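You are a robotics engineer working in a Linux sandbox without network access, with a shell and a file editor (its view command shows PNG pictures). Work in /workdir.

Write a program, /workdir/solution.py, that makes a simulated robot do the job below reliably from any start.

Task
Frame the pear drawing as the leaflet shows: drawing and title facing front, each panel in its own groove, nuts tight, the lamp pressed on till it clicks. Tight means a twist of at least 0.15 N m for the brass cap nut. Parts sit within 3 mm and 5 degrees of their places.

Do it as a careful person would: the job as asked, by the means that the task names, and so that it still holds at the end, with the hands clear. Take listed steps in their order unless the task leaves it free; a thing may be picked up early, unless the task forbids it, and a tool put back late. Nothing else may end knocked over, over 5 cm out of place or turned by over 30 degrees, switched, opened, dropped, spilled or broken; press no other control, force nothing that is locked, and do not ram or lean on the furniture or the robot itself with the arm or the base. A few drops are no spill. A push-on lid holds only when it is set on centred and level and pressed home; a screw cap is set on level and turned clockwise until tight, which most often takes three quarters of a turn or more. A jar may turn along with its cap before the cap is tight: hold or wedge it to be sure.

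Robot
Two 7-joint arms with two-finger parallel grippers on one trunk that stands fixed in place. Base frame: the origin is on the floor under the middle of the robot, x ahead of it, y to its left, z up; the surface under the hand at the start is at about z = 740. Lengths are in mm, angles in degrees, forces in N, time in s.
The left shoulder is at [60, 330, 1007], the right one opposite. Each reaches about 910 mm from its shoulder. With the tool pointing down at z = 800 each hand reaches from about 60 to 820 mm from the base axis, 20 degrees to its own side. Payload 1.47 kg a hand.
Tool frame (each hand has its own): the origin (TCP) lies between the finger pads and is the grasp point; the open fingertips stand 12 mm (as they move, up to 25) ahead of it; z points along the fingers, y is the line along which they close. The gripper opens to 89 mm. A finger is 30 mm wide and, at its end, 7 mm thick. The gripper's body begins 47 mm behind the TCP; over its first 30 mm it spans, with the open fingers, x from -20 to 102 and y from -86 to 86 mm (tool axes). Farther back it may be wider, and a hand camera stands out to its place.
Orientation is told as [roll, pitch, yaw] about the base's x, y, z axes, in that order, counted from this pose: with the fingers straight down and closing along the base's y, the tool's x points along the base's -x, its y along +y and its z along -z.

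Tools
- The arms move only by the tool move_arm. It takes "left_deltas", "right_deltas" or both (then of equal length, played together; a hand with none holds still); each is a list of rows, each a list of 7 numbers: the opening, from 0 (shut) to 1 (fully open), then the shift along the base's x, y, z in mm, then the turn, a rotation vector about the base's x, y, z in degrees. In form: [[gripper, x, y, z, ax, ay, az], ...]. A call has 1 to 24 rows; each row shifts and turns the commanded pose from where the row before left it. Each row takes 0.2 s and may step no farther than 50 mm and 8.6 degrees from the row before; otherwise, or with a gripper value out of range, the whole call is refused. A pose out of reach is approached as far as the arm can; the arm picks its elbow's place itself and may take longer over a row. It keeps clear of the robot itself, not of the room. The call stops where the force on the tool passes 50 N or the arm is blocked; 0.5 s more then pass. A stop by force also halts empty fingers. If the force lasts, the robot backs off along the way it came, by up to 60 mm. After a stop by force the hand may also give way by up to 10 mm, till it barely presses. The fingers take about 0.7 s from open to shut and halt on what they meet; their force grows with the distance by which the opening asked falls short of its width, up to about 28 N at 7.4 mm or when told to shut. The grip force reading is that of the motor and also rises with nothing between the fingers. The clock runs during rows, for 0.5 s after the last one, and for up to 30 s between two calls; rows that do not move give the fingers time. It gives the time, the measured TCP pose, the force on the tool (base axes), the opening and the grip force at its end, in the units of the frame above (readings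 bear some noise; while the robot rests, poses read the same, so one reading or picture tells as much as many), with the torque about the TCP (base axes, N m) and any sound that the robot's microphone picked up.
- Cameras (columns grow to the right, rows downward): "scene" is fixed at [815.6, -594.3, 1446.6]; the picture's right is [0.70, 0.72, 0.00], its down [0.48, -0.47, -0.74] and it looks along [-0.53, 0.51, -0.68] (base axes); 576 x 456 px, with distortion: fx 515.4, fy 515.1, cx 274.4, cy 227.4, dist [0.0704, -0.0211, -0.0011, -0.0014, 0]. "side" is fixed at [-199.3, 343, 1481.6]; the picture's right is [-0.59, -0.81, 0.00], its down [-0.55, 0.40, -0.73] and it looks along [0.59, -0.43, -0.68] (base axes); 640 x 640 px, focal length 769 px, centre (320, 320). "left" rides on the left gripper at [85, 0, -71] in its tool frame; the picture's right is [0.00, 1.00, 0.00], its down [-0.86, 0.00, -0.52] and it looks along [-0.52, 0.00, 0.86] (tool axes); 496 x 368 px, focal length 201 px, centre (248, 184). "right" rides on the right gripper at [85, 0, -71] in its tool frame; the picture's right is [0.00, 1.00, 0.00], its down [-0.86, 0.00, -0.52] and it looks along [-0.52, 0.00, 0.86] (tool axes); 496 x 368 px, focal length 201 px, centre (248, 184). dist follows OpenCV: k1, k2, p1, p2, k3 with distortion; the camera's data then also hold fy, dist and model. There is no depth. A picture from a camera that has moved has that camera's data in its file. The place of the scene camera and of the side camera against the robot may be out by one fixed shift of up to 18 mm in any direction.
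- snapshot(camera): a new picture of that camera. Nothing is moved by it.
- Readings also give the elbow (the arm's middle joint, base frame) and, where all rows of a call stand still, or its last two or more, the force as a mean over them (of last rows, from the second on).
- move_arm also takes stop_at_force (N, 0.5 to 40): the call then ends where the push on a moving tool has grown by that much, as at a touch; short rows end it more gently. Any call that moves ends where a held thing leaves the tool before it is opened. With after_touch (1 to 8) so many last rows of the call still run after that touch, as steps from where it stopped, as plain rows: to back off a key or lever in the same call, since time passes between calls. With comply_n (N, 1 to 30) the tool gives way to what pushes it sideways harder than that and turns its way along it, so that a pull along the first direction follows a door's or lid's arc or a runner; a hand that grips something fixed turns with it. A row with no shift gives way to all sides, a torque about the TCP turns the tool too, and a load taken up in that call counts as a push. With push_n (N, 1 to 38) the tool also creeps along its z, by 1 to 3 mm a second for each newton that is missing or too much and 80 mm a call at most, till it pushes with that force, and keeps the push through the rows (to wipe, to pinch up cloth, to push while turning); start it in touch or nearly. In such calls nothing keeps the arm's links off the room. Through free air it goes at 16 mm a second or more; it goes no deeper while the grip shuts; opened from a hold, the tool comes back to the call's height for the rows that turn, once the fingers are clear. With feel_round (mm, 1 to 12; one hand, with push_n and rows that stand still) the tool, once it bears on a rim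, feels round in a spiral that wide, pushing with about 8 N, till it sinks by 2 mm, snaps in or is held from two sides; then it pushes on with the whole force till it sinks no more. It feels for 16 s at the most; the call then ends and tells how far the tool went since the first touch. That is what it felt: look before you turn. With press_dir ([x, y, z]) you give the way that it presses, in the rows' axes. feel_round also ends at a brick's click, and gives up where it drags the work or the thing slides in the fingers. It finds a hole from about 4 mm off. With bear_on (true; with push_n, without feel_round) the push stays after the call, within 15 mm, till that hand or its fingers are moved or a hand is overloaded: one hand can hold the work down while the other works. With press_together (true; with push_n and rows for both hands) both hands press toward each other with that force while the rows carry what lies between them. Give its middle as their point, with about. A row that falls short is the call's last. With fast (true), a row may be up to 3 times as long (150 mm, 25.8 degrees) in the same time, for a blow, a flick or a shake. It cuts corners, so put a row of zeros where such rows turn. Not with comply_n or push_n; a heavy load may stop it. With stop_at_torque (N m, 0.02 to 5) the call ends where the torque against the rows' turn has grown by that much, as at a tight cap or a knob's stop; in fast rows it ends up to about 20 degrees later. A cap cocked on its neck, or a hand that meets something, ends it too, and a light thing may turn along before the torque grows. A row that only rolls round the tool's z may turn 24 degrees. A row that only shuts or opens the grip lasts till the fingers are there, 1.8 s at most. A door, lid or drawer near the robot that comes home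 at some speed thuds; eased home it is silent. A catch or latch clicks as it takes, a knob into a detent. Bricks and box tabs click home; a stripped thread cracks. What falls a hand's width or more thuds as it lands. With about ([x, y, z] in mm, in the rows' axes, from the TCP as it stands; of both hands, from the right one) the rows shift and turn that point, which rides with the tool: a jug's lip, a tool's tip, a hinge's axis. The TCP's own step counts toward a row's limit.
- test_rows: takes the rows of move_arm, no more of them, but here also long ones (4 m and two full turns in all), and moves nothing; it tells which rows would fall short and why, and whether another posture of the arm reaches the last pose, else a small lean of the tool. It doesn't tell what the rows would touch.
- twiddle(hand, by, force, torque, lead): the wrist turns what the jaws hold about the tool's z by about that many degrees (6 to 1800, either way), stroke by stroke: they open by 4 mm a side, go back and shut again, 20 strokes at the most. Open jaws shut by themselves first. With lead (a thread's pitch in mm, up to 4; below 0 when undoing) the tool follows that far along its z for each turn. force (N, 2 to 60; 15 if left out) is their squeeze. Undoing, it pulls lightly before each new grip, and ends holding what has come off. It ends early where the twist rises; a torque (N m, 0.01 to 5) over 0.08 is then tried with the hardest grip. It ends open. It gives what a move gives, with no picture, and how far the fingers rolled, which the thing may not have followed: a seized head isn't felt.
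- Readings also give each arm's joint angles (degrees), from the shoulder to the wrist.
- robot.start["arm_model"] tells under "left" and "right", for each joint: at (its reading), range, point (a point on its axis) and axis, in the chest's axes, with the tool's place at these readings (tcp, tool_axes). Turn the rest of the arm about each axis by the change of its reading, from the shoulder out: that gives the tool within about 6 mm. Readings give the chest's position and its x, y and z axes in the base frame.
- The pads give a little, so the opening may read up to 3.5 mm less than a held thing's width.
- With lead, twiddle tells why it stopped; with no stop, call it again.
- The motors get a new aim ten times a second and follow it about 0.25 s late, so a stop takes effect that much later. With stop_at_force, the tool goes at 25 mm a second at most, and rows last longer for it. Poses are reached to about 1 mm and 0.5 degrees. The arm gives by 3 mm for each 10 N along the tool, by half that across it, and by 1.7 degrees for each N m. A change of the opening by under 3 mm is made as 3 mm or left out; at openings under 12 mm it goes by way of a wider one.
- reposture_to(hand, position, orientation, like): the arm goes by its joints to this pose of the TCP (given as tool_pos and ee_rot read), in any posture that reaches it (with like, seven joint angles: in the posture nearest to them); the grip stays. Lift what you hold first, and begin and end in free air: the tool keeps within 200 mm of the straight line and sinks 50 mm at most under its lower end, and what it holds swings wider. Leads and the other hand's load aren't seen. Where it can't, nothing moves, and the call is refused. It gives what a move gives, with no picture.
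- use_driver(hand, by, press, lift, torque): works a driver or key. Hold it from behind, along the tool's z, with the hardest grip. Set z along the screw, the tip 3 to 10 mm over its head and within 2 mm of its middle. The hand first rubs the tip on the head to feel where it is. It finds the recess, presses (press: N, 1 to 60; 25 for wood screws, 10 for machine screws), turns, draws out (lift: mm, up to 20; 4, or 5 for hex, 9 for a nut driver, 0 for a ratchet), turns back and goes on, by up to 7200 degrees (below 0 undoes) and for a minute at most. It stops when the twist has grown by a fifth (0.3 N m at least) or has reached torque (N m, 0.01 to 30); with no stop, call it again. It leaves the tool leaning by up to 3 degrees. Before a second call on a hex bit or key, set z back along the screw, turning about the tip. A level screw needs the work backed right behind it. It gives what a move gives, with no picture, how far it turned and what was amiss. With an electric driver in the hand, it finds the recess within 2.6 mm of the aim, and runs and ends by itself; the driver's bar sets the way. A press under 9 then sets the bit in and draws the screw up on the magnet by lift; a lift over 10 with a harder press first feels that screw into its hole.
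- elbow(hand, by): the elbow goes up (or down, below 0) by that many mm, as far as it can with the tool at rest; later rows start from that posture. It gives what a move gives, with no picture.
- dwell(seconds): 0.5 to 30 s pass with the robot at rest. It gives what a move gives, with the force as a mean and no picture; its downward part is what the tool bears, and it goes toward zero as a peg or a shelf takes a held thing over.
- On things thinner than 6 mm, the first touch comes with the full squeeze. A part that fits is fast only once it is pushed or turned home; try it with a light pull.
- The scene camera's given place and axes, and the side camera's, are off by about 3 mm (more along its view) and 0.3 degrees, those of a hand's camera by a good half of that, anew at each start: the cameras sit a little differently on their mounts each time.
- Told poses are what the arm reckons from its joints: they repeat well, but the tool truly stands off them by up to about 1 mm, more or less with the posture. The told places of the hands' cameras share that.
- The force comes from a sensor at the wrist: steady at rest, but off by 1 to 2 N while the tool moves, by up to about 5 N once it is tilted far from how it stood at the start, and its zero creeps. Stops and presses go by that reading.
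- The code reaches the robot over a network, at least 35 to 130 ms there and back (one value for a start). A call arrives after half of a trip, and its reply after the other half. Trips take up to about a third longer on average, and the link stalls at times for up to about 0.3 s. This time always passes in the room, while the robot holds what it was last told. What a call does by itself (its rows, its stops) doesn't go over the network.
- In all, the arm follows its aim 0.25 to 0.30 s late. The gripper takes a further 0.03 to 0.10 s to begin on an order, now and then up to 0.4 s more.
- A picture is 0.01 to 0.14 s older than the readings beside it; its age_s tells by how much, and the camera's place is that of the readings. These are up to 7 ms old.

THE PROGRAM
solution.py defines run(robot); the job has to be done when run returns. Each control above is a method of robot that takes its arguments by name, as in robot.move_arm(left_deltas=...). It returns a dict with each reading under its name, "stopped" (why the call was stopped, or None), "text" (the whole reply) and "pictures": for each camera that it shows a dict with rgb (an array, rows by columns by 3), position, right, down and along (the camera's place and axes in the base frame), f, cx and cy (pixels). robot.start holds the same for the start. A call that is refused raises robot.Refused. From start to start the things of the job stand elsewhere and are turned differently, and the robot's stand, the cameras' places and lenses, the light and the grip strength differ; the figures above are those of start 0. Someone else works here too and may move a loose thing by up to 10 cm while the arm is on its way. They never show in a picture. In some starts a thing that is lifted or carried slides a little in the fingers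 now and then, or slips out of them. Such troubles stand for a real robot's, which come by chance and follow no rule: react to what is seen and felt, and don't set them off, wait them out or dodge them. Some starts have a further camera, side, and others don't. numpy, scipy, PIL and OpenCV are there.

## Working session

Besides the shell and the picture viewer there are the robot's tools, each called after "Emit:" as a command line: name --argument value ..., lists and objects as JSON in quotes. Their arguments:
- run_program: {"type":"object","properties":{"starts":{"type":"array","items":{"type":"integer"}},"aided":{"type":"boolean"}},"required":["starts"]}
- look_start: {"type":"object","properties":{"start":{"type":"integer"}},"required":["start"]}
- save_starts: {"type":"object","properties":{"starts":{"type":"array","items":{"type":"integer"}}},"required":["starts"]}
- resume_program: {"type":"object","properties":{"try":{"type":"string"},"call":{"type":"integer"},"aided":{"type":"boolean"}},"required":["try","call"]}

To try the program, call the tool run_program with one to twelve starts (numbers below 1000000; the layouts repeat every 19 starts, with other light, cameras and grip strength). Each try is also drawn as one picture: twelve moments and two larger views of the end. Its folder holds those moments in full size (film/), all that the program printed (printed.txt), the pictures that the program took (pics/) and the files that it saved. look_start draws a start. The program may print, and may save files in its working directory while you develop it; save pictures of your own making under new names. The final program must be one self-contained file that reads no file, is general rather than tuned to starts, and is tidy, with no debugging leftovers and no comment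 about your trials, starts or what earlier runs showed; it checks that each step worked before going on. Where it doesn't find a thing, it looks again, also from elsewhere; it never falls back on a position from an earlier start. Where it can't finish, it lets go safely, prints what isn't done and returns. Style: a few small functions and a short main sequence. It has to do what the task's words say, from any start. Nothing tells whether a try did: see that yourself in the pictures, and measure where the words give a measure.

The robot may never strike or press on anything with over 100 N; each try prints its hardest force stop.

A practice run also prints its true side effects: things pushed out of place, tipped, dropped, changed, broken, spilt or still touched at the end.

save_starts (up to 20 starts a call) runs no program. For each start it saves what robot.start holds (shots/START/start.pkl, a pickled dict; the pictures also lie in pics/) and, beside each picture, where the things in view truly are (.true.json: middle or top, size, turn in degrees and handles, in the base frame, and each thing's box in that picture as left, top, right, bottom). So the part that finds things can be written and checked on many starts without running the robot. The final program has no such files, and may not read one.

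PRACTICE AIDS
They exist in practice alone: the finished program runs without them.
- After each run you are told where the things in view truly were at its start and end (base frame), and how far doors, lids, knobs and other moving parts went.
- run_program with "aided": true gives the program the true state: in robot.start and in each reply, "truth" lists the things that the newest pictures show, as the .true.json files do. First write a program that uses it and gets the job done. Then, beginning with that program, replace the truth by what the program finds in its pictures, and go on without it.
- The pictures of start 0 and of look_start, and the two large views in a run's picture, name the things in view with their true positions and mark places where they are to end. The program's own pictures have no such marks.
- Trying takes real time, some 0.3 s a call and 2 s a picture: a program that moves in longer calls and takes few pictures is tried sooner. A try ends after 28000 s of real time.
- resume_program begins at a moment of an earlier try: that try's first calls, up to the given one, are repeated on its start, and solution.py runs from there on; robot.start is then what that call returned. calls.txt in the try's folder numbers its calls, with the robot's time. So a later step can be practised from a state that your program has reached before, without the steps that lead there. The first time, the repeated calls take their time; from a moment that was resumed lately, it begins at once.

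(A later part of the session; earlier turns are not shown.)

Emit:
run_program --starts '[99,104,112,114]'

```text
start 99: the program ran to its end; ended at 1286 s after 627 calls; force stops 0; side effects: none; picture: runs/055_start99/film.png
truly, at the start (base frame, mm): short bottom rail middle [305.0, 153.0, 752.0], turned 88.0 degrees; grooved post middle [598.0, -439.0, 757.0], turned 102.0 degrees; grooved post middle [491.0, -394.0, 849.0], turned -40.0 degrees; clear pane middle [523.0, 240.0, 824.0], turned -90.0 degrees; window mount middle [437.0, 240.0, 824.0], turned -90.0 degrees; pear drawing middle [478.0, 240.0, 824.0], turned -90.0 degrees; backing board middle [568.0, 240.0, 824.0], turned -90.0 degrees; long top rail middle [370.0, -190.0, 767.0], turned -90.0 degrees; lamp arm middle [555.0, -400.0, 778.0], turned -90.0 degrees; title plate middle [360.0, 245.0, 763.0], turned -90.0 degrees; brass cap nut middle [470.0, -245.0, 756.0], turned -90.0 degrees; brass cap nut middle [470.0, -305.0, 756.0], turned -90.0 degrees; picture lamp middle [420.0, -380.0, 754.0], turned -90.0 degrees; frame plinth middle [500.0, -45.0, 762.0], turned -90.0 degrees; green parts board middle [465.0, -45.0, 758.0], turned -90.0 degrees; framing leaflet middle [769.0, 23.0, 873.0], turned -87.0 degrees
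truly, at the end (base frame, mm): short bottom rail middle [505.0, -44.0, 776.0], turned 90.0 degrees; grooved post middle [505.0, 62.0, 857.0], turned -91.0 degrees; grooved post middle [505.0, -151.0, 857.0], turned 89.0 degrees; clear pane middle [494.0, -44.0, 858.0], turned -90.0 degrees; window mount middle [501.0, -44.0, 858.0], turned -90.0 degrees; pear drawing middle [509.0, -44.0, 858.0], turned -90.0 degrees; backing board middle [516.0, -44.0, 858.0], turned -90.0 degrees; long top rail middle [505.0, -45.0, 954.0], turned -90.0 degrees; lamp arm middle [485.0, -45.0, 978.0], turned -90.0 degrees; title plate middle [469.0, -44.0, 774.0], turned -90.0 degrees; brass cap nut middle [505.0, -151.0, 959.0], turned -115.0 degrees; brass cap nut middle [505.0, 62.0, 959.0], turned -83.0 degrees; picture lamp middle [466.0, -45.0, 1005.0], turned -87.0 degrees
Trouble: the post is no longer where it was
The drawing is framed.

start 104: the program ran to its end; ended at 1228 s after 564 calls; force stops 0; side effects: none; picture: runs/055_start104/film.png
truly, at the start (base frame, mm): short bottom rail middle [246.0, 42.0, 754.0], turned -109.0 degrees; grooved post middle [592.0, -297.0, 815.0], turned 54.0 degrees; grooved post middle [591.0, -223.0, 816.0], turned -174.0 degrees; clear pane middle [423.0, 240.0, 824.0], turned -90.0 degrees; window mount middle [337.0, 240.0, 824.0], turned -90.0 degrees; pear drawing middle [378.0, 240.0, 824.0], turned -90.0 degrees; backing board middle [468.0, 240.0, 824.0], turned -90.0 degrees; long top rail middle [266.0, -342.0, 767.0], turned -88.0 degrees; lamp arm middle [455.0, -400.0, 778.0], turned -90.0 degrees; title plate middle [260.0, 245.0, 763.0], turned -90.0 degrees; brass cap nut middle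 [370.0, -245.0, 756.0], turned -90.0 degrees; brass cap nut middle [370.0, -305.0, 756.0], turned -90.0 degrees; picture lamp middle [320.0, -380.0, 754.0], turned -90.0 degrees; frame plinth middle [400.0, -45.0, 762.0], turned -90.0 degrees; green parts board middle [365.0, -45.0, 758.0], turned -90.0 degrees; framing leaflet middle [675.0, -87.0, 873.0], turned -86.0 degrees
truly, at the end (base frame, mm): short bottom rail middle [405.0, -45.0, 776.0], turned -90.0 degrees; grooved post middle [405.0, -150.0, 857.0], turned 89.0 degrees; grooved post middle [405.0, 61.0, 857.0], turned -91.0 degrees; clear pane middle [394.0, -45.0, 858.0], turned -90.0 degrees; window mount middle [401.0, -45.0, 858.0], turned -90.0 degrees; pear drawing middle [409.0, -45.0, 858.0], turned -90.0 degrees; backing board middle [416.0, -45.0, 858.0], turned -90.0 degrees; long top rail middle [405.0, -45.0, 954.0], turned -90.0 degrees; lamp arm middle [385.0, -45.0, 978.0], turned -90.0 degrees; title plate middle [369.0, -45.0, 774.0], turned -90.0 degrees; brass cap nut middle [405.0, -150.0, 959.0], turned -114.0 degrees; brass cap nut middle [405.0, 61.0, 959.0], turned -50.0 degrees; picture lamp middle [366.0, -45.0, 1005.0], turned -89.0 degrees
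The drawing is framed.

start 112: the program ran to its end; ended at 1281 s after 885 calls; force stops 0; side effects: none; picture: runs/055_start112/film.png
truly, at the start (base frame, mm): short bottom rail middle [359.0, 15.0, 753.0], turned 99.0 degrees; grooved post middle [658.0, -153.0, 757.0], turned -165.0 degrees; grooved post middle [390.0, -457.0, 849.0], turned 155.0 degrees; clear pane middle [573.0, 190.0, 824.0], turned -90.0 degrees; window mount middle [487.0, 190.0, 824.0], turned -90.0 degrees; pear drawing middle [528.0, 190.0, 824.0], turned -90.0 degrees; backing board middle [618.0, 190.0, 824.0], turned -90.0 degrees; long top rail middle [400.0, -295.0, 767.0], turned 78.0 degrees; lamp arm middle [605.0, -450.0, 778.0], turned -90.0 degrees; title plate middle [410.0, 195.0, 763.0], turned -90.0 degrees; brass cap nut middle [520.0, -295.0, 756.0], turned -90.0 degrees; brass cap nut middle [521.0, -372.0, 756.0], turned -143.0 degrees; picture lamp middle [470.0, -430.0, 754.0], turned -90.0 degrees; frame plinth middle [550.0, -95.0, 762.0], turned -90.0 degrees; green parts board middle [515.0, -95.0, 758.0], turned -90.0 degrees; framing leaflet middle [833.0, -145.0, 873.0], turned -102.0 degrees
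truly, at the end (base frame, mm): short bottom rail middle [555.0, -95.0, 776.0], turned 90.0 degrees; grooved post middle [442.0, -192.0, 787.0], turned 90.0 degrees; grooved post middle [533.0, 111.0, 786.0], turned -90.0 degrees; clear pane middle [575.0, 190.0, 824.0], turned -90.0 degrees; window mount middle [448.0, -82.0, 773.0], turned -93.0 degrees; pear drawing middle [443.0, -75.0, 774.0], turned -93.0 degrees; backing board middle [442.0, -72.0, 777.0], turned -95.0 degrees; long top rail middle [400.0, -295.0, 767.0], turned 78.0 degrees; lamp arm middle [605.0, -450.0, 778.0], turned -90.0 degrees; title plate middle [410.0, 195.0, 763.0], turned -90.0 degrees; brass cap nut middle [520.0, -295.0, 756.0], turned -90.0 degrees; brass cap nut middle [521.0, -372.0, 756.0], turned -143.0 degrees; picture lamp middle [470.0, -430.0, 754.0], turned -90.0 degrees
Trouble: the window mount doesn't go home
Trouble: the fingers missed the window mount
Trouble: the fingers missed the window mount
Trouble: the fingers missed the window mount
Trouble: the fingers missed the window mount
Trouble: the fingers missed the window mount
Trouble: the fingers missed the window mount
Trouble: the fingers missed the window mount
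Trouble: the fingers missed the window mount
Trouble: the fingers missed the window mount
Trouble: the fingers missed the window mount
Trouble: the fingers missed the window mount
Trouble: the fingers missed the window mount
Trouble: the fingers missed the window mount
Not done: window mount, clear pane, long rail, nut, nut, lamp arm, lamp, title

start 114: the program ran to its end; ended at 1152 s after 852 calls; force stops 0; side effects: none; picture: runs/055_start114/film.png
truly, at the start (base frame, mm): short bottom rail middle [213.0, -72.0, 754.0], turned -90.0 degrees; grooved post middle [253.0, -424.0, 757.0], turned 179.0 degrees; grooved post middle [548.0, -137.0, 751.0], turned -164.0 degrees; clear pane middle [423.0, 190.0, 824.0], turned -90.0 degrees; window mount middle [337.0, 190.0, 824.0], turned -90.0 degrees; pear drawing middle [378.0, 190.0, 824.0], turned -90.0 degrees; backing board middle [468.0, 190.0, 824.0], turned -90.0 degrees; long top rail middle [270.0, -240.0, 767.0], turned -90.0 degrees; lamp arm middle [455.0, -450.0, 778.0], turned -90.0 degrees; title plate middle [260.0, 195.0, 763.0], turned -90.0 degrees; brass cap nut middle [370.0, -295.0, 756.0], turned -90.0 degrees; brass cap nut middle [371.0, -335.0, 756.0], turned 113.0 degrees; picture lamp middle [347.0, -432.0, 754.0], turned -56.0 degrees; frame plinth middle [400.0, -95.0, 762.0], turned -90.0 degrees; green parts board middle [365.0, -95.0, 758.0], turned -90.0 degrees; framing leaflet middle [692.0, -107.0, 873.0], turned -78.0 degrees
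truly, at the end (base frame, mm): short bottom rail middle [405.0, -95.0, 776.0], turned -90.0 degrees; grooved post middle [405.0, -201.0, 857.0], turned 90.0 degrees; grooved post middle [405.0, 11.0, 857.0], turned -90.0 degrees; clear pane middle [425.0, 190.0, 824.0], turned -90.0 degrees; window mount middle [355.0, -21.0, 814.0], turned -89.0 degrees; pear drawing middle [409.0, -94.0, 858.0], turned -90.0 degrees; backing board middle [417.0, -94.0, 858.0], turned -90.0 degrees; long top rail middle [270.0, -240.0, 767.0], turned -90.0 degrees; lamp arm middle [455.0, -450.0, 778.0], turned -90.0 degrees; title plate middle [260.0, 195.0, 763.0], turned -90.0 degrees; brass cap nut middle [370.0, -295.0, 756.0], turned -90.0 degrees; brass cap nut middle [371.0, -335.0, 756.0], turned 113.0 degrees; picture lamp middle [347.0, -432.0, 754.0], turned -56.0 degrees
Trouble: the window mount slipped out of the fingers
Trouble: the fingers missed the window mount
Trouble: the fingers missed the window mount
Trouble: the fingers missed the window mount
Trouble: the fingers missed the window mount
Trouble: the fingers missed the window mount
Trouble: the fingers missed the window mount
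Trouble: the fingers missed the window mount
Trouble: the fingers missed the window mount
Trouble: the fingers missed the window mount
Trouble: the fingers missed the window mount
Trouble: the fingers missed the window mount
Trouble: the fingers missed the window mount
Trouble: the fingers missed the window mount
Not done: window mount, clear pane, long rail, nut, nut, lamp arm, lamp, title
```

View /workdir/runs/055_start112/film.png

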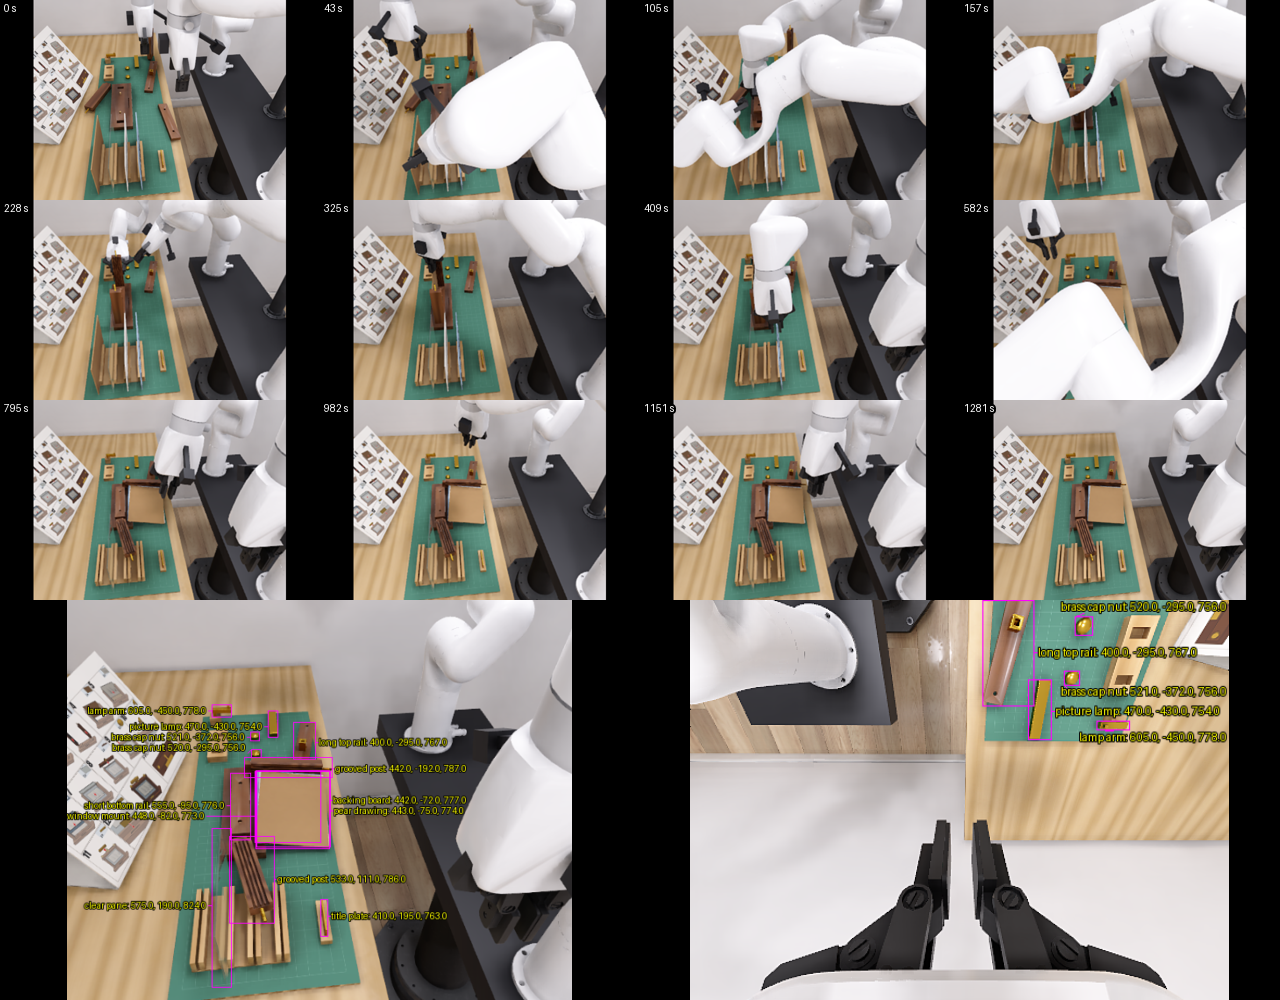

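View /workdir/runs/055_start114/film.png

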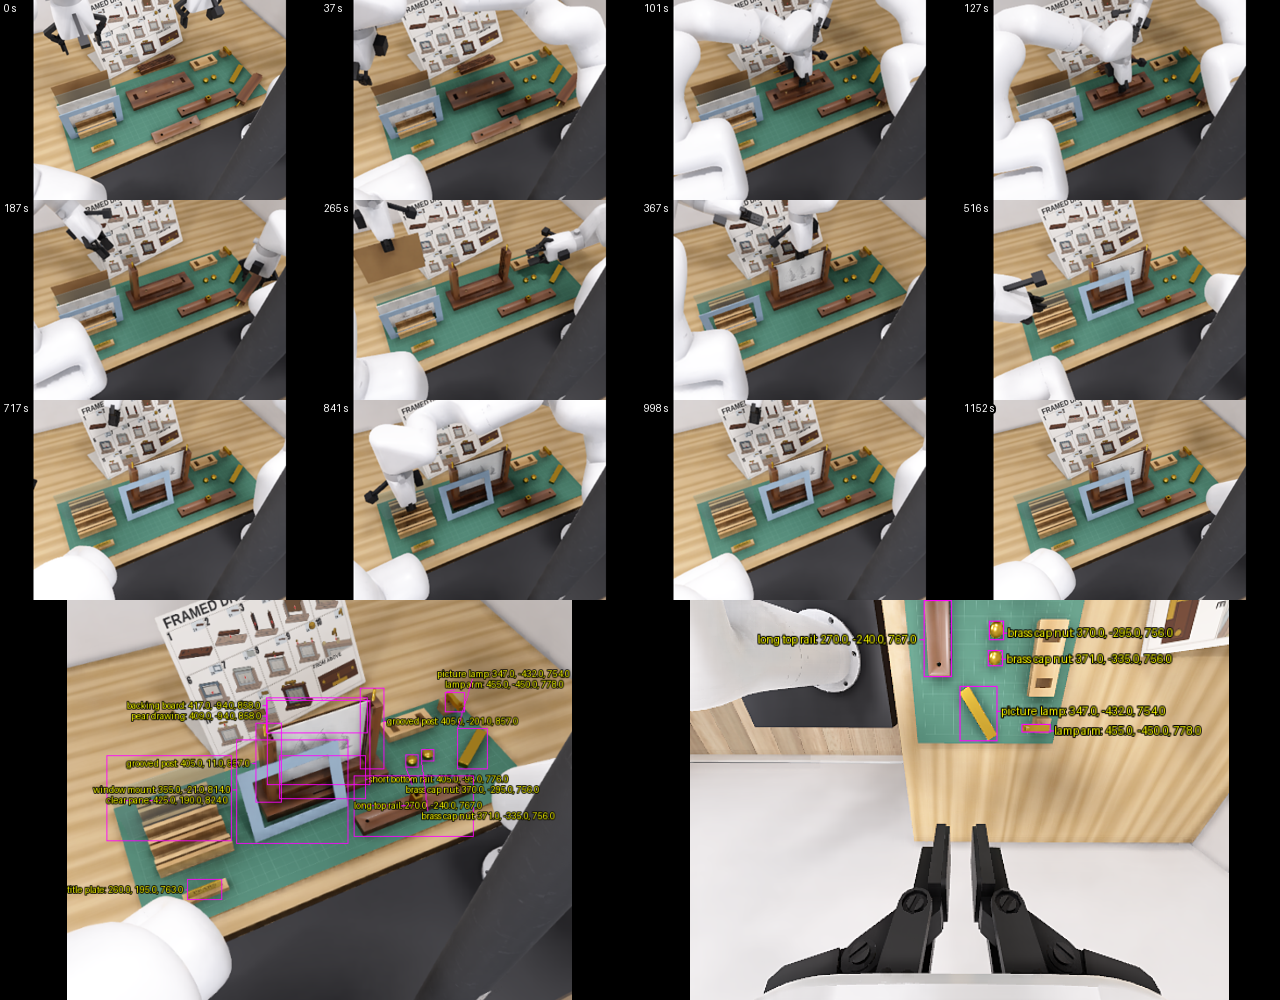

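```bash
cd /workdir && ls src && wc -l src/*.py && grep -n "^def \|^class " solution.py | head -200; nproc
```

```text
a_geom.py
b_kit.py
c_vision.py
d_arm.py
e_hand.py
f_scene.py
g_plan.py
h_work.py
  227 src/a_geom.py
  110 src/b_kit.py
  348 src/c_vision.py
   98 src/d_arm.py
  237 src/e_hand.py
  251 src/f_scene.py
  237 src/g_plan.py
  307 src/h_work.py
 1815 total
17:class Trouble(Exception):
21:class NoWay(Trouble):
32:def pose(p=(0, 0, 0), turn=(0, 0, 0)):
41:def aimed(p, z, y):
48:def off_from(target, turn, up, far):
53:def raised(T, by):
57:def apply(T, points):
62:def gap(A, B):
68:def norm(v):
72:def unit(v):
76:def angle(a, b):
87:def span(middle, width):
91:def box(x, y, z):
97:def grown(boxes, by):
103:def bounds(boxes, margin):
108:def separation(sets, boxes, reach=40):
123:def in_boxes(points, boxes):
128:def within(points, boxes):
132:def first_hit(eye, points, boxes):
142:def hidden(points, eye, boxes):
146:def box_edges(b):
151:def rim(x, y, z):
156:def circle(x, y, z, radius, sides=16):
161:def loop(points):
165:def turned(x, y, profile):
170:def dotted(lines, spacing):
180:class Shape:
211:class Thing:
226:def boxes_of(things):
272:class Seat:
322:def fingertip(width):
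327:def gripper_boxes(width):
336:def hand_boxes(width):
342:def ramp(value, low, high):
346:def tints(image):
361:def slopes(image, line, tangent, reach=1):
368:class View:
459:def twist_rows(points, pull, frame):
465:def robust_step(rows, offsets, weights, reach, sigma, so_far):
475:def fit(jobs, views, blockers=NO_BOXES, reaches=(5, 3, 2, 1.5, 1.5), slack=0.1, mounts=False):
504:def fit_one(shape, T, sigma, views, blockers=NO_BOXES, reaches=(5, 3, 2, 1.5)):
509:def edge_hits(shape, T, views, blockers):
515:def support(shape, T, views, blockers=NO_BOXES):
521:def shifted(shape, T, views, blockers):
534:class Evidence:
576:def grooviness(T, views, blockers):
590:def hollowness(T, views, blockers):
600:def lettering(T, views, blockers):
610:def climb(score, poses, shift, turn, random):
631:def distinct(poses, apart, most):
640:def likeliness(shape, poses, evidence, floor):
646:def best_fit(shape, poses, evidence, floor, blockers, reaches):
655:def rolled(shape, T, rolls=(0, -24, -12, 12, 24), flips=(0,)):
662:def hunt(shape, evidence, points, floor, blockers):
693:def tool_pose(reply, side):
698:class Arm:
792:class Hand:
1003:def look(hands, target, eyes, costs, avoid=NO_BOXES):
1025:def find_board(views):
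1040:def calibrate(board, views):
1046:def find_leaflet(board, evidence):
1060:def rack_order(views, slots, names):
1072:class Scene:
1192:def find_grooves(hands, post, views):
1210:def nut_lie(board, lie, views, blockers):
1224:def title_lie(before, lie, views, blockers):
1233:def find_lie(hands, part, before):
1248:def survey(hands):
1286:class Plan:
1298:def fingertip_poses(half, across):
1311:def nut_grasps():
1320:def title_pinches(across):
1331:def grasps(shape, up):
1353:def hand_room(tools, width, rises, obstacles):
1364:def end_cost(tools, width, rise, obstacles):
1377:def arm_cost(hand, paths, obstacles):
1384:def shortlist(tools, cost):
1392:def lift_for(part):
1396:def toppled(part):
1401:def holds_on(hands, part, start):
1411:def best_plan(holds, part, start, places):
1433:def cheapest(plans):
1437:def places_for(scene, name):
1441:def rests(scene, part):
1457:def rest_plan(hands, part, holder=None):
1479:def in_the_way(scene, part, at, rise):
1486:def next_plan(hands, name):
1516:def foot_doubt(hand, views):
1528:def watch(hand, path):
1541:def measure(plan, views, sigma, frame, guesses):
1562:def measure_held(plan, cameras):
1584:def measure_free(plan, cameras):
1594:def standing(part, goal):
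1603:def sight(hand, part, least):
1612:def pick(plan):
1638:def lifted_clear(part, level):
1643:def line_up(plan, cameras):
1661:def feel_foot(plan):
1672:def dip(plan, aim, height):
1684:def insert(plan, cameras):
1710:def press(hands, plan, goal, height):
1739:def tighten(plan, goal):
1753:def place(hands, plan):
1783:def clear_out(hands):
1797:def run(robot):
2
```

```bash
cd /workdir && sed -n 1505,1815p solution.py
```

```text
    for thing in dict.fromkeys(hindrances + parts + neighbours):
        if not in_the_way(scene, thing, thing.pose, lift_for(thing)) and (plan := rest_plan(hands, thing)):
            return plan
    raise Trouble(f"no hand can take the {name}")


# ---------------------------------------------------------------- measuring a part at its seat

GRIP_PLAY = np.array((3, 0.7, 3, 0.1, 3, 0.1))  # how far a part may be off in the fingers (tool axes)


def foot_doubt(hand, views):
    """How unsure such pictures leave the place of the held part's foot."""
    part, stiffness = hand.load, np.diag(GRIP_PLAY ** -2)
    for view in views:
        points, _, normals = view.edges(part.shape, part.pose, hand.scene.others(part))
        rows = twist_rows(points, view.pull(points, normals), hand.pose)
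        stiffness = stiffness + 30 * rows.T @ rows / (len(rows) + 20)
    foot = apply(part.pose, np.array([-Y, Y]) * part.shape.size[1] / 2)
    moves = twist_rows(foot.repeat(3, 0), np.tile(np.diag([1, 1, 0.5]), (2, 1)), hand.pose)
    return np.sqrt(np.trace(moves @ np.linalg.solve(stiffness, moves.T)) / 2)


def watch(hand, path):
    """Brings the other hand's camera to where it best sees the held part, clear of this hand's path; gives its picture."""
    own, target = hand.snap(), hand.load.pose[:3, 3] + (0.15 * hand.load.shape.size[2] - 15) * Z
    eyes = [off_from(target, turn, up, far) for turn in range(0, 360, 20)
            for up, far in ((20, 220), (35, 200), (35, 270), (55, 230), (45, 340), (70, 290))]
    costs = []
    for eye in eyes:
        view = copy.copy(own)
        view.told, view.robot_boxes = aimed(eye, target - eye, -Z), hand.body()
        costs.append(600 * foot_doubt(hand, [own, view]))
    return look([hand.other], target, eyes, costs, hand.swept(path))


def measure(plan, views, sigma, frame, guesses):
    """Finds the part, and what it goes into, from some guesses of which the first is likeliest; gives its pose and its seat's."""
    part, shape, scene = plan.part, plan.part.shape, plan.hand.scene
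    bases = [thing for thing in scene.fixed() if thing.name in ("plinth", plan.seat.on) and thing is not part]
    blockers = scene.others(part)

    def merit(T):
        moved = norm(apply(T, shape.corners) - apply(guesses[0], shape.corners)).mean()
        return support(shape, T, views, blockers) - 0.07 * ramp(moved, 1, 5) - 0.003 * moved

    fits = [fit([(shape, T, np.where(sigma > 1, sigma, 0.01), frame)], views, blockers, (5, 3, 2), 0.5)[0] for T in guesses]
    jobs = [(shape, max([guesses[0], *fits], key=merit), np.minimum(sigma, 1.5), frame)]
    jobs += [(base.shape, base.pose, (0.4, 0.4, 0.4, 0.1, 0.1, 3 if base.shape is LAMP_ARM else 0.1), base.pose)
             for base in bases]
    T, *found = fit(jobs, views, scene.others(part, *bases), (3, 2, 1.5, 1.5), 0.8)
    if plan.seat in SEATS and scene.frame_moved(found[0], views, 0.2 if shape is TITLE else 0.28):
        raise Trouble("the plinth is no longer where it was")
    goals = [F @ inv(base.pose) @ plan.goal for F, base in zip(found, bases) if base.name == plan.seat.on] or [plan.goal]
    return T, pose(np.mean(goals, 0)[:3, 3], goals[0][:3, :3])


def measure_held(plan, cameras):
    """Finds how the part lies in the fingers now; gives the pose of its seat.

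    It can only have slid along the pads, or be wedged aslant between them, which holds them apart.
    A nut or the title hardly shows between the fingers, and is taken to lie as it was felt to."""
    hand, shape, views = plan.hand, plan.part.shape, [camera.snap() for camera in cameras]
    shift, turn = gap(pose(), hand.hold @ plan.tool)
    length = plan.tool[shape.size.argmax(), :3]
    slips = [pose()] + [pose(by * way) for by in (-10, -5, 5, 10) for way in (X, Z)]
    slips += [pose(by * length) for by in (-25, -20, -15, 15, 20, 25)]
    slips += [pose(turn=by * Y) for by in (-16, -10, -6, -3, 3, 6, 10, 16)]
    slips, sigma = [pose(shift * (X + Z), turn * Y) @ slip for slip in slips] + [pose()], GRIP_PLAY
    if shape in (NUT, TITLE):
        slips, sigma = [hand.hold @ plan.tool], GRIP_PLAY / 1000
    elif hand.width > plan.width + 0.5 and plan.width > 20:
        slips += [slips[0] @ pose(turn=by * length) for by in (-10, -5, 5, 10)]
        sigma = np.maximum(sigma, (0, 0, 0, 2, 0, 2))
    plan.part.pose, goal = measure(plan, views, sigma, hand.pose, hand.pose @ slips @ inv(plan.tool))
    hand.hold = inv(hand.pose) @ plan.part.pose
    return goal


def measure_free(plan, cameras):
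    """Finds the part after the fingers have let it go; gives the pose of its seat."""
    views, guesses = [camera.snap() for camera in cameras], [raised(plan.goal, height) for height in (0, 3, 6, 10, 15, 20)]
    sigma = np.array((1, 1, 2, 1, 1, 1))
    if plan.seat is REST:
        guesses, sigma = guesses[:1], np.array((2, 2, 1e-3, 1e-3, 1e-3, 2))
    plan.part.pose, goal = measure(plan, views, sigma, pose(plan.goal[:3, 3]), guesses)
    return goal


def standing(part, goal):
    """How high the part stands over its seat, and how far it is astray otherwise."""
    ends = part.shape.middle + np.diag(part.shape.size)[part.shape.size.argmax()] * [[-0.5], [0.5]]
    off = apply(part.pose, ends) - apply(goal, ends)
    return off[:, 2].mean(), norm(off - off[:, 2].mean() * Z).max()


# ---------------------------------------------------------------- picking, seating, pressing, tightening

def sight(hand, part, least):
    """The part's exact pose, if it still lies where it did; at least this share of its edges must show."""
    views, blockers = [hand.snap()], hand.scene.others(part)
    T = fit_one(part.shape, part.pose, [1.2, 1.2, 0.5] + [0.01 if part.shape is NUT else 0.7] * 3, views, blockers)
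    if part.name not in PANELS and (support(part.shape, T, views, blockers) < least or shifted(part.shape, T, views, blockers)):
        raise Trouble(f"the {part.name} is no longer where it was")
    return part.pose if part.shape is TITLE else T  # so thin a plate is known better than one picture tells


def pick(plan):
    """Takes the part up from where it lies."""
    hand, part = plan.hand, plan.part
    if len(part.tried) > 15:
        raise Trouble(f"the {part.name} gets no nearer to its seat")
    part.tried.append(plan)
    hand.scene.last_seen[part], grasp = part.pose, part.pose @ plan.tool
    hand.grip(plan.width + PLAY)
    hand.travel(grasp @ pose(-APPROACH * Z), plan.postures[0], [grasp, raised(grasp, lift_for(part))])
    part.pose = sight(hand, part, 0.45 if plan.seat.name == "nut" else 0.3)
    # A flat plate is caught only by fingertips that bear on the table.
    grasp = raised(part.pose @ plan.tool, -1.8 * toppled(part))
    hand.move([grasp @ pose(-25 * Z)], step=15)
    if hand.move([grasp], step=5, stop_at_force=8)["stopped"] and norm(gap(hand.pose, grasp)[0]) > 3:
        raise Trouble(f"the fingers met something on their way to the {part.name}")
    hand.grip(0)
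    if not max(1, plan.width - 4.5) < hand.width < plan.width + 2:
        raise Trouble(f"the fingers missed the {part.name}")
    sight(hand, part, 0)
    hand.load, hand.hold, hand.span = part, inv(plan.tool), plan.width
    lifted = raised(hand.pose, lift_for(part))
    if hand.move([raised(hand.pose, 30)], step=5, stop_at_force=20)["stopped"]:
        raise Trouble(f"the {part.name} doesn't come free")
    hand.move([lifted])


def lifted_clear(part, level):
    """The part's pose, raised till none of it is below the level."""
    return raised(part.pose, max(0, level - apply(part.pose, part.shape.corners)[:, 2].min()))


def line_up(plan, cameras):
    """Holds the part square and close over its rim, where large errors are put right higher up; gives the pose of its seat."""
    hand, part, seat = plan.hand, plan.part, plan.seat
    for _ in range(6):
        goal = measure_held(plan, cameras)
        over, high = seat.poised(goal, 6), seat.poised(goal, seat.hover - seat.lead)
        shift, turn = gap(part.pose, over)
        if norm(shift) < 3.5 and norm(turn) < 0.7:
            break
        far = norm(shift[:2]) > 3 or norm(turn) > 2
        cramped = hand.room([high, over] @ inv(hand.hold)).min() < -1
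        if far and (cramped or seat in SEATS and norm(gap(pose(), hand.hold @ plan.tool)[1]) > 25):
            raise Trouble(f"the {part.name} has slid too far in the fingers")
        level = apply(high, part.shape.corners)[:, 2].min()
        hand.carry([lifted_clear(part, level), high] if far else [over], step=5, stop_at_force=8)
    return goal


def feel_foot(plan):
    """Stands the held part on the flat spot beside its seat, which tells how far it has slid down in the fingers."""
    hand, spot = plan.hand, pose(plan.hand.scene.plinth.pose[:3, :3] @ plan.seat.flat) @ plan.goal
    hand.carry([raised(spot, hand.load.pose[2, 3] - spot[2, 3]), raised(spot, 14)], step=10, stop_at_force=8)
    if not hand.carry([raised(spot, -7)], step=1, stop_at_force=plan.seat.push)["stopped"]:
        raise Trouble(f"the {plan.part.name} meets nothing beside its seat")
    hand.hold = inv(hand.pose) @ raised(hand.load.pose, spot[2, 3] - hand.load.pose[2, 3])
    hand.move([raised(hand.pose, plan.seat.depth + 6 - plan.seat.flat[2])], step=5)
    hand.carry([plan.seat.poised(plan.goal, 6)], step=10, stop_at_force=8)


def dip(plan, aim, height):
    """Shifts the held part over the aim and lowers it slowly to that height, or till it meets something.

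    A post sways round the rail's end; a tilted panel so that each corner in turn finds its groove, and is then set upright."""
    hand, seat, foot = plan.hand, plan.seat, plan.part.pose[:3, 3]
    heights = np.linspace(seat.depth + 3, height, 12) + seat.lead
    sways = np.interp(heights - seat.depth, *zip(*seat.sway))
    path = [pose(apply(aim, (0, sway, h)) - foot) @ hand.pose for sway, h in zip(sways, heights)]
    upright = [raised(aim, height) @ inv(hand.hold)] if seat.lead else []
    hand.move(path + upright, step=4, stop_at_force=seat.push)


def insert(plan, cameras):
    """Brings the held part down into its seat; where it meets a rim, it is lifted, lined up anew and tried a little aside."""
    hand, part, seat = plan.hand, plan.part, plan.seat
    entry = max(seat.depth - 10 - seat.lead, seat.gap - 3)
    if seat.flat:
        feel_foot(plan)
    elif part.name in PANELS:
        hand.carry([seat.poised(plan.goal, seat.hover - seat.lead)], step=5, stop_at_force=8)
    for attempt in range(10):
        aside = pose(turn=137.5 * attempt * Z)[:3, 0] * 0.7 * np.sqrt(max(0, attempt - 1))
        dip(plan, pose(aside) @ line_up(plan, cameras), entry)
        goal = measure_held(plan, cameras)
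        for search in ({}, {"feel_round": 4}) if seat.felt else ():
            if standing(part, goal)[0] > seat.depth / 2:
                hand.push_down(**search)
        height, astray = standing(part, goal)
        if seat.name == "rest" or height < (max(entry, seat.gap) + seat.depth) / 2 and (seat.felt or astray < 3.5):
            if entry > seat.gap - 3:
                hand.move([pose(aside / 2) @ raised(goal, seat.gap - 3) @ inv(hand.hold)], step=4,
                          stop_at_force=8 if seat.lead else 10)
            if not seat.lead or standing(part, goal)[0] < seat.gap + 15:
                return goal
        hand.carry([lifted_clear(part, goal[2, 3] + seat.depth + 6)], step=10)
    raise Trouble(f"the {part.name} doesn't go into its seat")


def press(hands, plan, goal, height):
    """Presses the part home from that height with shut fingertips, no harder than it needs."""
    part, top = plan.part, apply(goal, plan.seat.top)
    tools = np.array([pose(top, turn * Z) @ pose(turn=(0, 180 + lean, 0)) @ pose((15 * np.sign(lean), 0, -fingertip(0)))
                      for turn in ALL_ROUND for lean in (0, -15, 15, -30, 30, -45, 45)])
    above, options = raised(tools, height + 18), []
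    for hand in hands:
        q, free = hand.postures(np.stack([above, raised(tools, 8)], 1), hand_boxes(0), hand.obstacles(part))
        cost = norm(q - hand.q) + 10 * angle(tools[:, :3, 2], -Z) + 5 * (ROOM - free)
        options += [(cost[k], hand, tools[k], above[k], q[k]) for k in np.flatnonzero(free > 5)]
    if not options:
        raise Trouble(f"no hand can press the {part.name}")
    _, hand, tool, above, q = min(options, key=lambda option: option[0])
    hand.grip(0)
    hand.travel(above, q, [tool])
    forces = (6, 14) if part.name in PANELS else (6, 14, 22, 30, 38)
    for force in forces:
        deep = raised(tool, -6 - force / 2)
        touched = hand.move([deep], step=2, stop_at_force=force)["stopped"]
        height = hand.pose[2, 3] - tool[2, 3]
        home = hand.scene.clicked if part.shape is LAMP else touched and height < 1.5
        if not touched:
            hand.pose = deep  # the arm has given way, and rows count from where it was told to go
        hand.move([above if home or force == forces[-1] else raised(tool, max(0, height) + 8)])
        if home:
            return
    raise Trouble(f"the {part.name} doesn't go home")


def tighten(plan, goal):
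    """Screws the nut in the fingers down, with the hand set true on it every few strokes; tells whether it got tight."""
    hand, rolled = plan.hand, 0
    hand.other.park()
    hand.load = None
    for _ in range(10):
        reply = hand.call("twiddle", hand=hand.side, by=450, torque=0.25, lead=1)
        rolled, hand.opening = rolled + reply["fingers rolled"], hand.width
        if reply["stopped"]:
            break
        hand.move([aimed(goal[:3, 3] + (fingertip(plan.width) + max(3, 9 - rolled / 360)) * Z, -Z, hand.pose[:3, 1])], step=4)
    return "torque" in str(reply["stopped"]) and rolled > 1400


def place(hands, plan):
    """Brings the held part to its seat or rest, lets go, and sees to it that it is home."""
    hand, part, seat = plan.hand, plan.part, plan.seat
    over, down = [seat.over(plan.goal), raised(plan.goal, seat.gap)] @ inv(hand.hold)
    away = down @ pose(-APPROACH * Z)
    hand.travel(over, plan.postures[-1], [down, away])
    hand.other.backdrop = watch(hand, [over, (over + down) / 2, down, away])
    cameras, hand.scene.clicked = hands if hand.other.backdrop else [hand], False
    goal = insert(plan, cameras)
    height = standing(part, goal)[0]
    tight = seat.name == "nut" and tighten(plan, goal)
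    hand.load = None
    hand.grip(plan.width + PLAY)
    hand.move([hand.pose @ pose(-APPROACH * Z)], step=12)
    if seat not in SEATS:
        return find_lie(hands, part, plan.goal) if part.shape in (NUT, TITLE) else measure_free(plan, cameras)
    if part.shape is NUT:
        if not tight:
            raise Trouble("the nut doesn't get tight")
    elif seat.felt:
        face = apply(goal, [(0, y, z) for y in range(-26, 27, 4) for z in range(11, 24, 4)])
        if all(view.sample(view.tints[..., BRASS], face).mean() < 0.6 for view in map(Hand.snap, cameras)):
            raise Trouble(f"the {part.name} isn't in its slot")
    elif seat.gap or height > 1.5 or max(standing(part, measure_free(plan, cameras))) > 1.8:
        press(hands, plan, goal, max(height, standing(part, goal)[0]))
    part.pose, part.seat = plan.goal, seat
    if part.shape is POST:
        find_grooves(hands, part, [camera.snap() for camera in cameras])


def clear_out(hands):
    """Takes the hands out from among the things; what they hold is put down."""
    for hand in hands:
        if not hand.load and not hand.opening:
            hand.grip(hand.width + PLAY)
        if hand.scene.known:
            hand.back_off()
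        if hand.load:
            plan = rest_plan(hands, hand.load, hand)
            if not plan:
                raise Trouble(f"there is no place to put the {hand.load.name} down")
            place(hands, plan)


def run(robot):
    scene = Scene()
    hands = [Hand(robot, side, scene) for side in ("left", "right")]
    hands[0].other, hands[1].other = hands[1], hands[0]
    for tries_left in range(15, -1, -1):
        try:
            clear_out(hands)
            if tries_left > 1 and scene.empty():
                survey(hands)
            while tries_left > 1 and scene.empty():
                plan = next_plan(hands, scene.empty()[0].name)
                pick(plan)
                place(hands, plan)
            for hand in hands:
                hand.park()
            break
        except (Trouble, robot.Refused) as trouble:
            print(f"Trouble: {trouble}")
    print("Not done: " + ", ".join(seat.name for seat in scene.empty()) if scene.empty() else "The drawing is framed.")
```

```bash
cd /workdir && ls runs/055_start112 && head -c 600 runs/055_start112/calls.txt; awk '{print}' runs/055_start112/calls.txt | cut -c1-260 | sed -n 200,300p; cat tmp/sheet.py; ls -la --time-style=full-iso runs/055_start*/film.png runs/054_start*/film.png
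```

```text
calls.txt
film
film.png
pics
printed.txt
solution.py
1 0.8 s move_arm
2 1.9 s move_arm
3 2.0 s test_rows
4 4.4 s move_arm
5 4.5 s snapshot
6 4.7 s test_rows
7 7.5 s move_arm
8 7.5 s snapshot
9 8.1 s test_rows
10 9.9 s move_arm
11 9.9 s snapshot
12 10.2 s test_rows
13 13.4 s move_arm
14 13.5 s snapshot
15 13.8 s test_rows
16 17.6 s move_arm
17 17.7 s snapshot
18 18.0 s test_rows
19 23.4 s move_arm
20 23.5 s snapshot
21 23.9 s test_rows
22 27.2 s move_arm
23 27.3 s snapshot
24 27.6 s test_rows
25 31.2 s move_arm
26 31.2 s snapshot
27 31.7 s test_rows
28 36.9 s move_arm
29 37.0 s test_rows
30 40.4 s move_arm
31 40.4 s snapshot
32 40.8 s test_rows
3200 328.3 s move_arm
201 329.7 s move_arm
202 329.9 s test_rows
203 335.4 s move_arm
204 336.4 s move_arm
205 336.6 s test_rows
206 342.0 s move_arm
207 343.8 s move_arm
208 343.8 s snapshot
209 345.1 s move_arm
210 346.9 s move_arm
211 347.9 s move_arm
212 348.0 s snapshot
213 350.0 s move_arm
214 351.8 s move_arm
215 352.0 s test_rows
216 357.1 s move_arm
217 357.2 s snapshot
218 360.4 s test_rows
219 364.8 s move_arm
220 364.9 s snapshot
221 366.7 s move_arm
222 366.8 s snapshot
223 366.9 s snapshot
224 369.2 s move_arm
225 369.3 s snapshot
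226 369.4 s snapshot
227 372.2 s move_arm
228 372.3 s snapshot
229 372.4 s snapshot
230 374.1 s move_arm
231 374.2 s snapshot
232 374.3 s snapshot
233 378.8 s move_arm
234 378.8 s snapshot
235 378.9 s snapshot
236 385.1 s move_arm
237 386.2 s move_arm
238 388.0 s move_arm
239 389.1 s move_arm
240 389.2 s test_rows
241 390.7 s move_arm
242 396.1 s move_arm
243 398.2 s move_arm
244 399.2 s move_arm
245 400.6 s move_arm
246 400.7 s test_rows
247 405.3 s move_arm
248 405.4 s test_rows
249 408.6 s move_arm
250 408.7 s snapshot
251 409.9 s move_arm
252 411.6 s move_arm
253 412.6 s move_arm
254 412.6 s snapshot
255 414.8 s move_arm
256 416.6 s move_arm
257 416.8 s test_rows
258 420.5 s move_arm
259 420.6 s snapshot
260 423.4 s test_rows
261 427.8 s move_arm
262 427.9 s snapshot
263 429.7 s move_arm
264 429.8 s snapshot
265 429.9 s snapshot
266 432.4 s move_arm
267 432.5 s snapshot
268 432.6 s snapshot
269 437.2 s move_arm
270 437.3 s snapshot
271 437.4 s snapshot
272 443.8 s move_arm
273 444.8 s move_arm
274 446.6 s move_arm
275 447.8 s move_arm
276 447.9 s test_rows
277 449.6 s move_arm
278 455.0 s move_arm
279 457.4 s move_arm
280 458.2 s move_arm
281 460.8 s move_arm
282 462.0 s move_arm
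283 463.0 s move_arm
284 464.0 s move_arm
285 464.2 s test_rows
286 468.9 s move_arm
287 469.0 s test_rows
288 472.4 s move_arm
289 472.5 s snapshot
290 472.8 s test_rows
291 478.3 s move_arm
292 479.1 s move_arm
293 479.3 s test_rows
294 484.0 s move_arm
295 484.1 s snapshot
296 484.4 s test_rows
297 487.6 s move_arm
298 487.7 s snapshot
299 488.0 s test_rows
300 490.4 s move_arm
import glob,os,sys
from PIL import Image, ImageDraw
def sheet(fs,out,cols=4,w=400,labels=None):
    ims=[Image.open(f).convert('RGB') for f in fs]
    h=int(w*368/496)
    S=Image.new('RGB',(cols*w,h*((len(ims)+cols-1)//cols)))
    for i,(f,im) in enumerate(zip(fs,ims)):
        im=im.resize((w,h));ImageDraw.Draw(im).text((3,3),os.path.basename(f)+(' call '+labels[i] if labels else ''),fill=(255,0,0));S.paste(im,(i%cols*w,i//cols*h))
    S.save(out)
def snaps(run):
    d=f'/workdir/runs/{run}/'
    s=[l.split()[0] for l in open(d+'calls.txt') if 'snapshot' in l]
    p=sorted((f for f in glob.glob(d+'pics/*.png') if not os.path.basename(f).startswith('000')),key=lambda f:int(os.path.basename(f).split('_')[0]))
    return list(zip(s,p))
if __name__=='__main__':
    run,a,b,out=sys.argv[1:5]
    sel=[(s,p) for s,p in snaps(run) if int(a)<=int(s)<=int(b)]
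    print([(s,os.path.basename(p)) for s,p in sel])
    sheet([p for s,p in sel],out,int(sys.argv[5]) if len(sys.argv)>5 else 4,int(sys.argv[6]) if len(sys.argv)>6 else 400,[s for s,p in sel])
-rw-r--r-- 1 agent agent 1341914 1970-01-01 00:00:00.000000000 +0000 runs/054_start110/film.png
-rw-r--r-- 1 agent agent 1358134 1970-01-01 00:00:00.000000000 +0000 runs/054_start111/film.png
-rw-r--r-- 1 agent agent 1386118 1970-01-01 00:00:00.000000000 +0000 runs/054_start113/film.png
-rw-r--r-- 1 agent agent 1516947 1970-01-01 00:00:00.000000000 +0000 runs/054_start96/film.png
-rw-r--r-- 1 agent agent 1330068 1970-01-01 00:00:00.000000000 +0000 runs/054_start97/film.png
-rw-r--r-- 1 agent agent 1332740 1970-01-01 00:00:00.000000000 +0000 runs/054_start98/film.png
-rw-r--r-- 1 agent agent 1176563 1970-01-01 00:00:00.000000000 +0000 runs/055_start104/film.png
-rw-r--r-- 1 agent agent 1346615 1970-01-01 00:00:00.000000000 +0000 runs/055_start112/film.png
-rw-r--r-- 1 agent agent 1374937 1970-01-01 00:00:00.000000000 +0000 runs/055_start114/film.png
-rw-r--r-- 1 agent agent 1339022 1970-01-01 00:00:00.000000000 +0000 runs/055_start99/film.png
```

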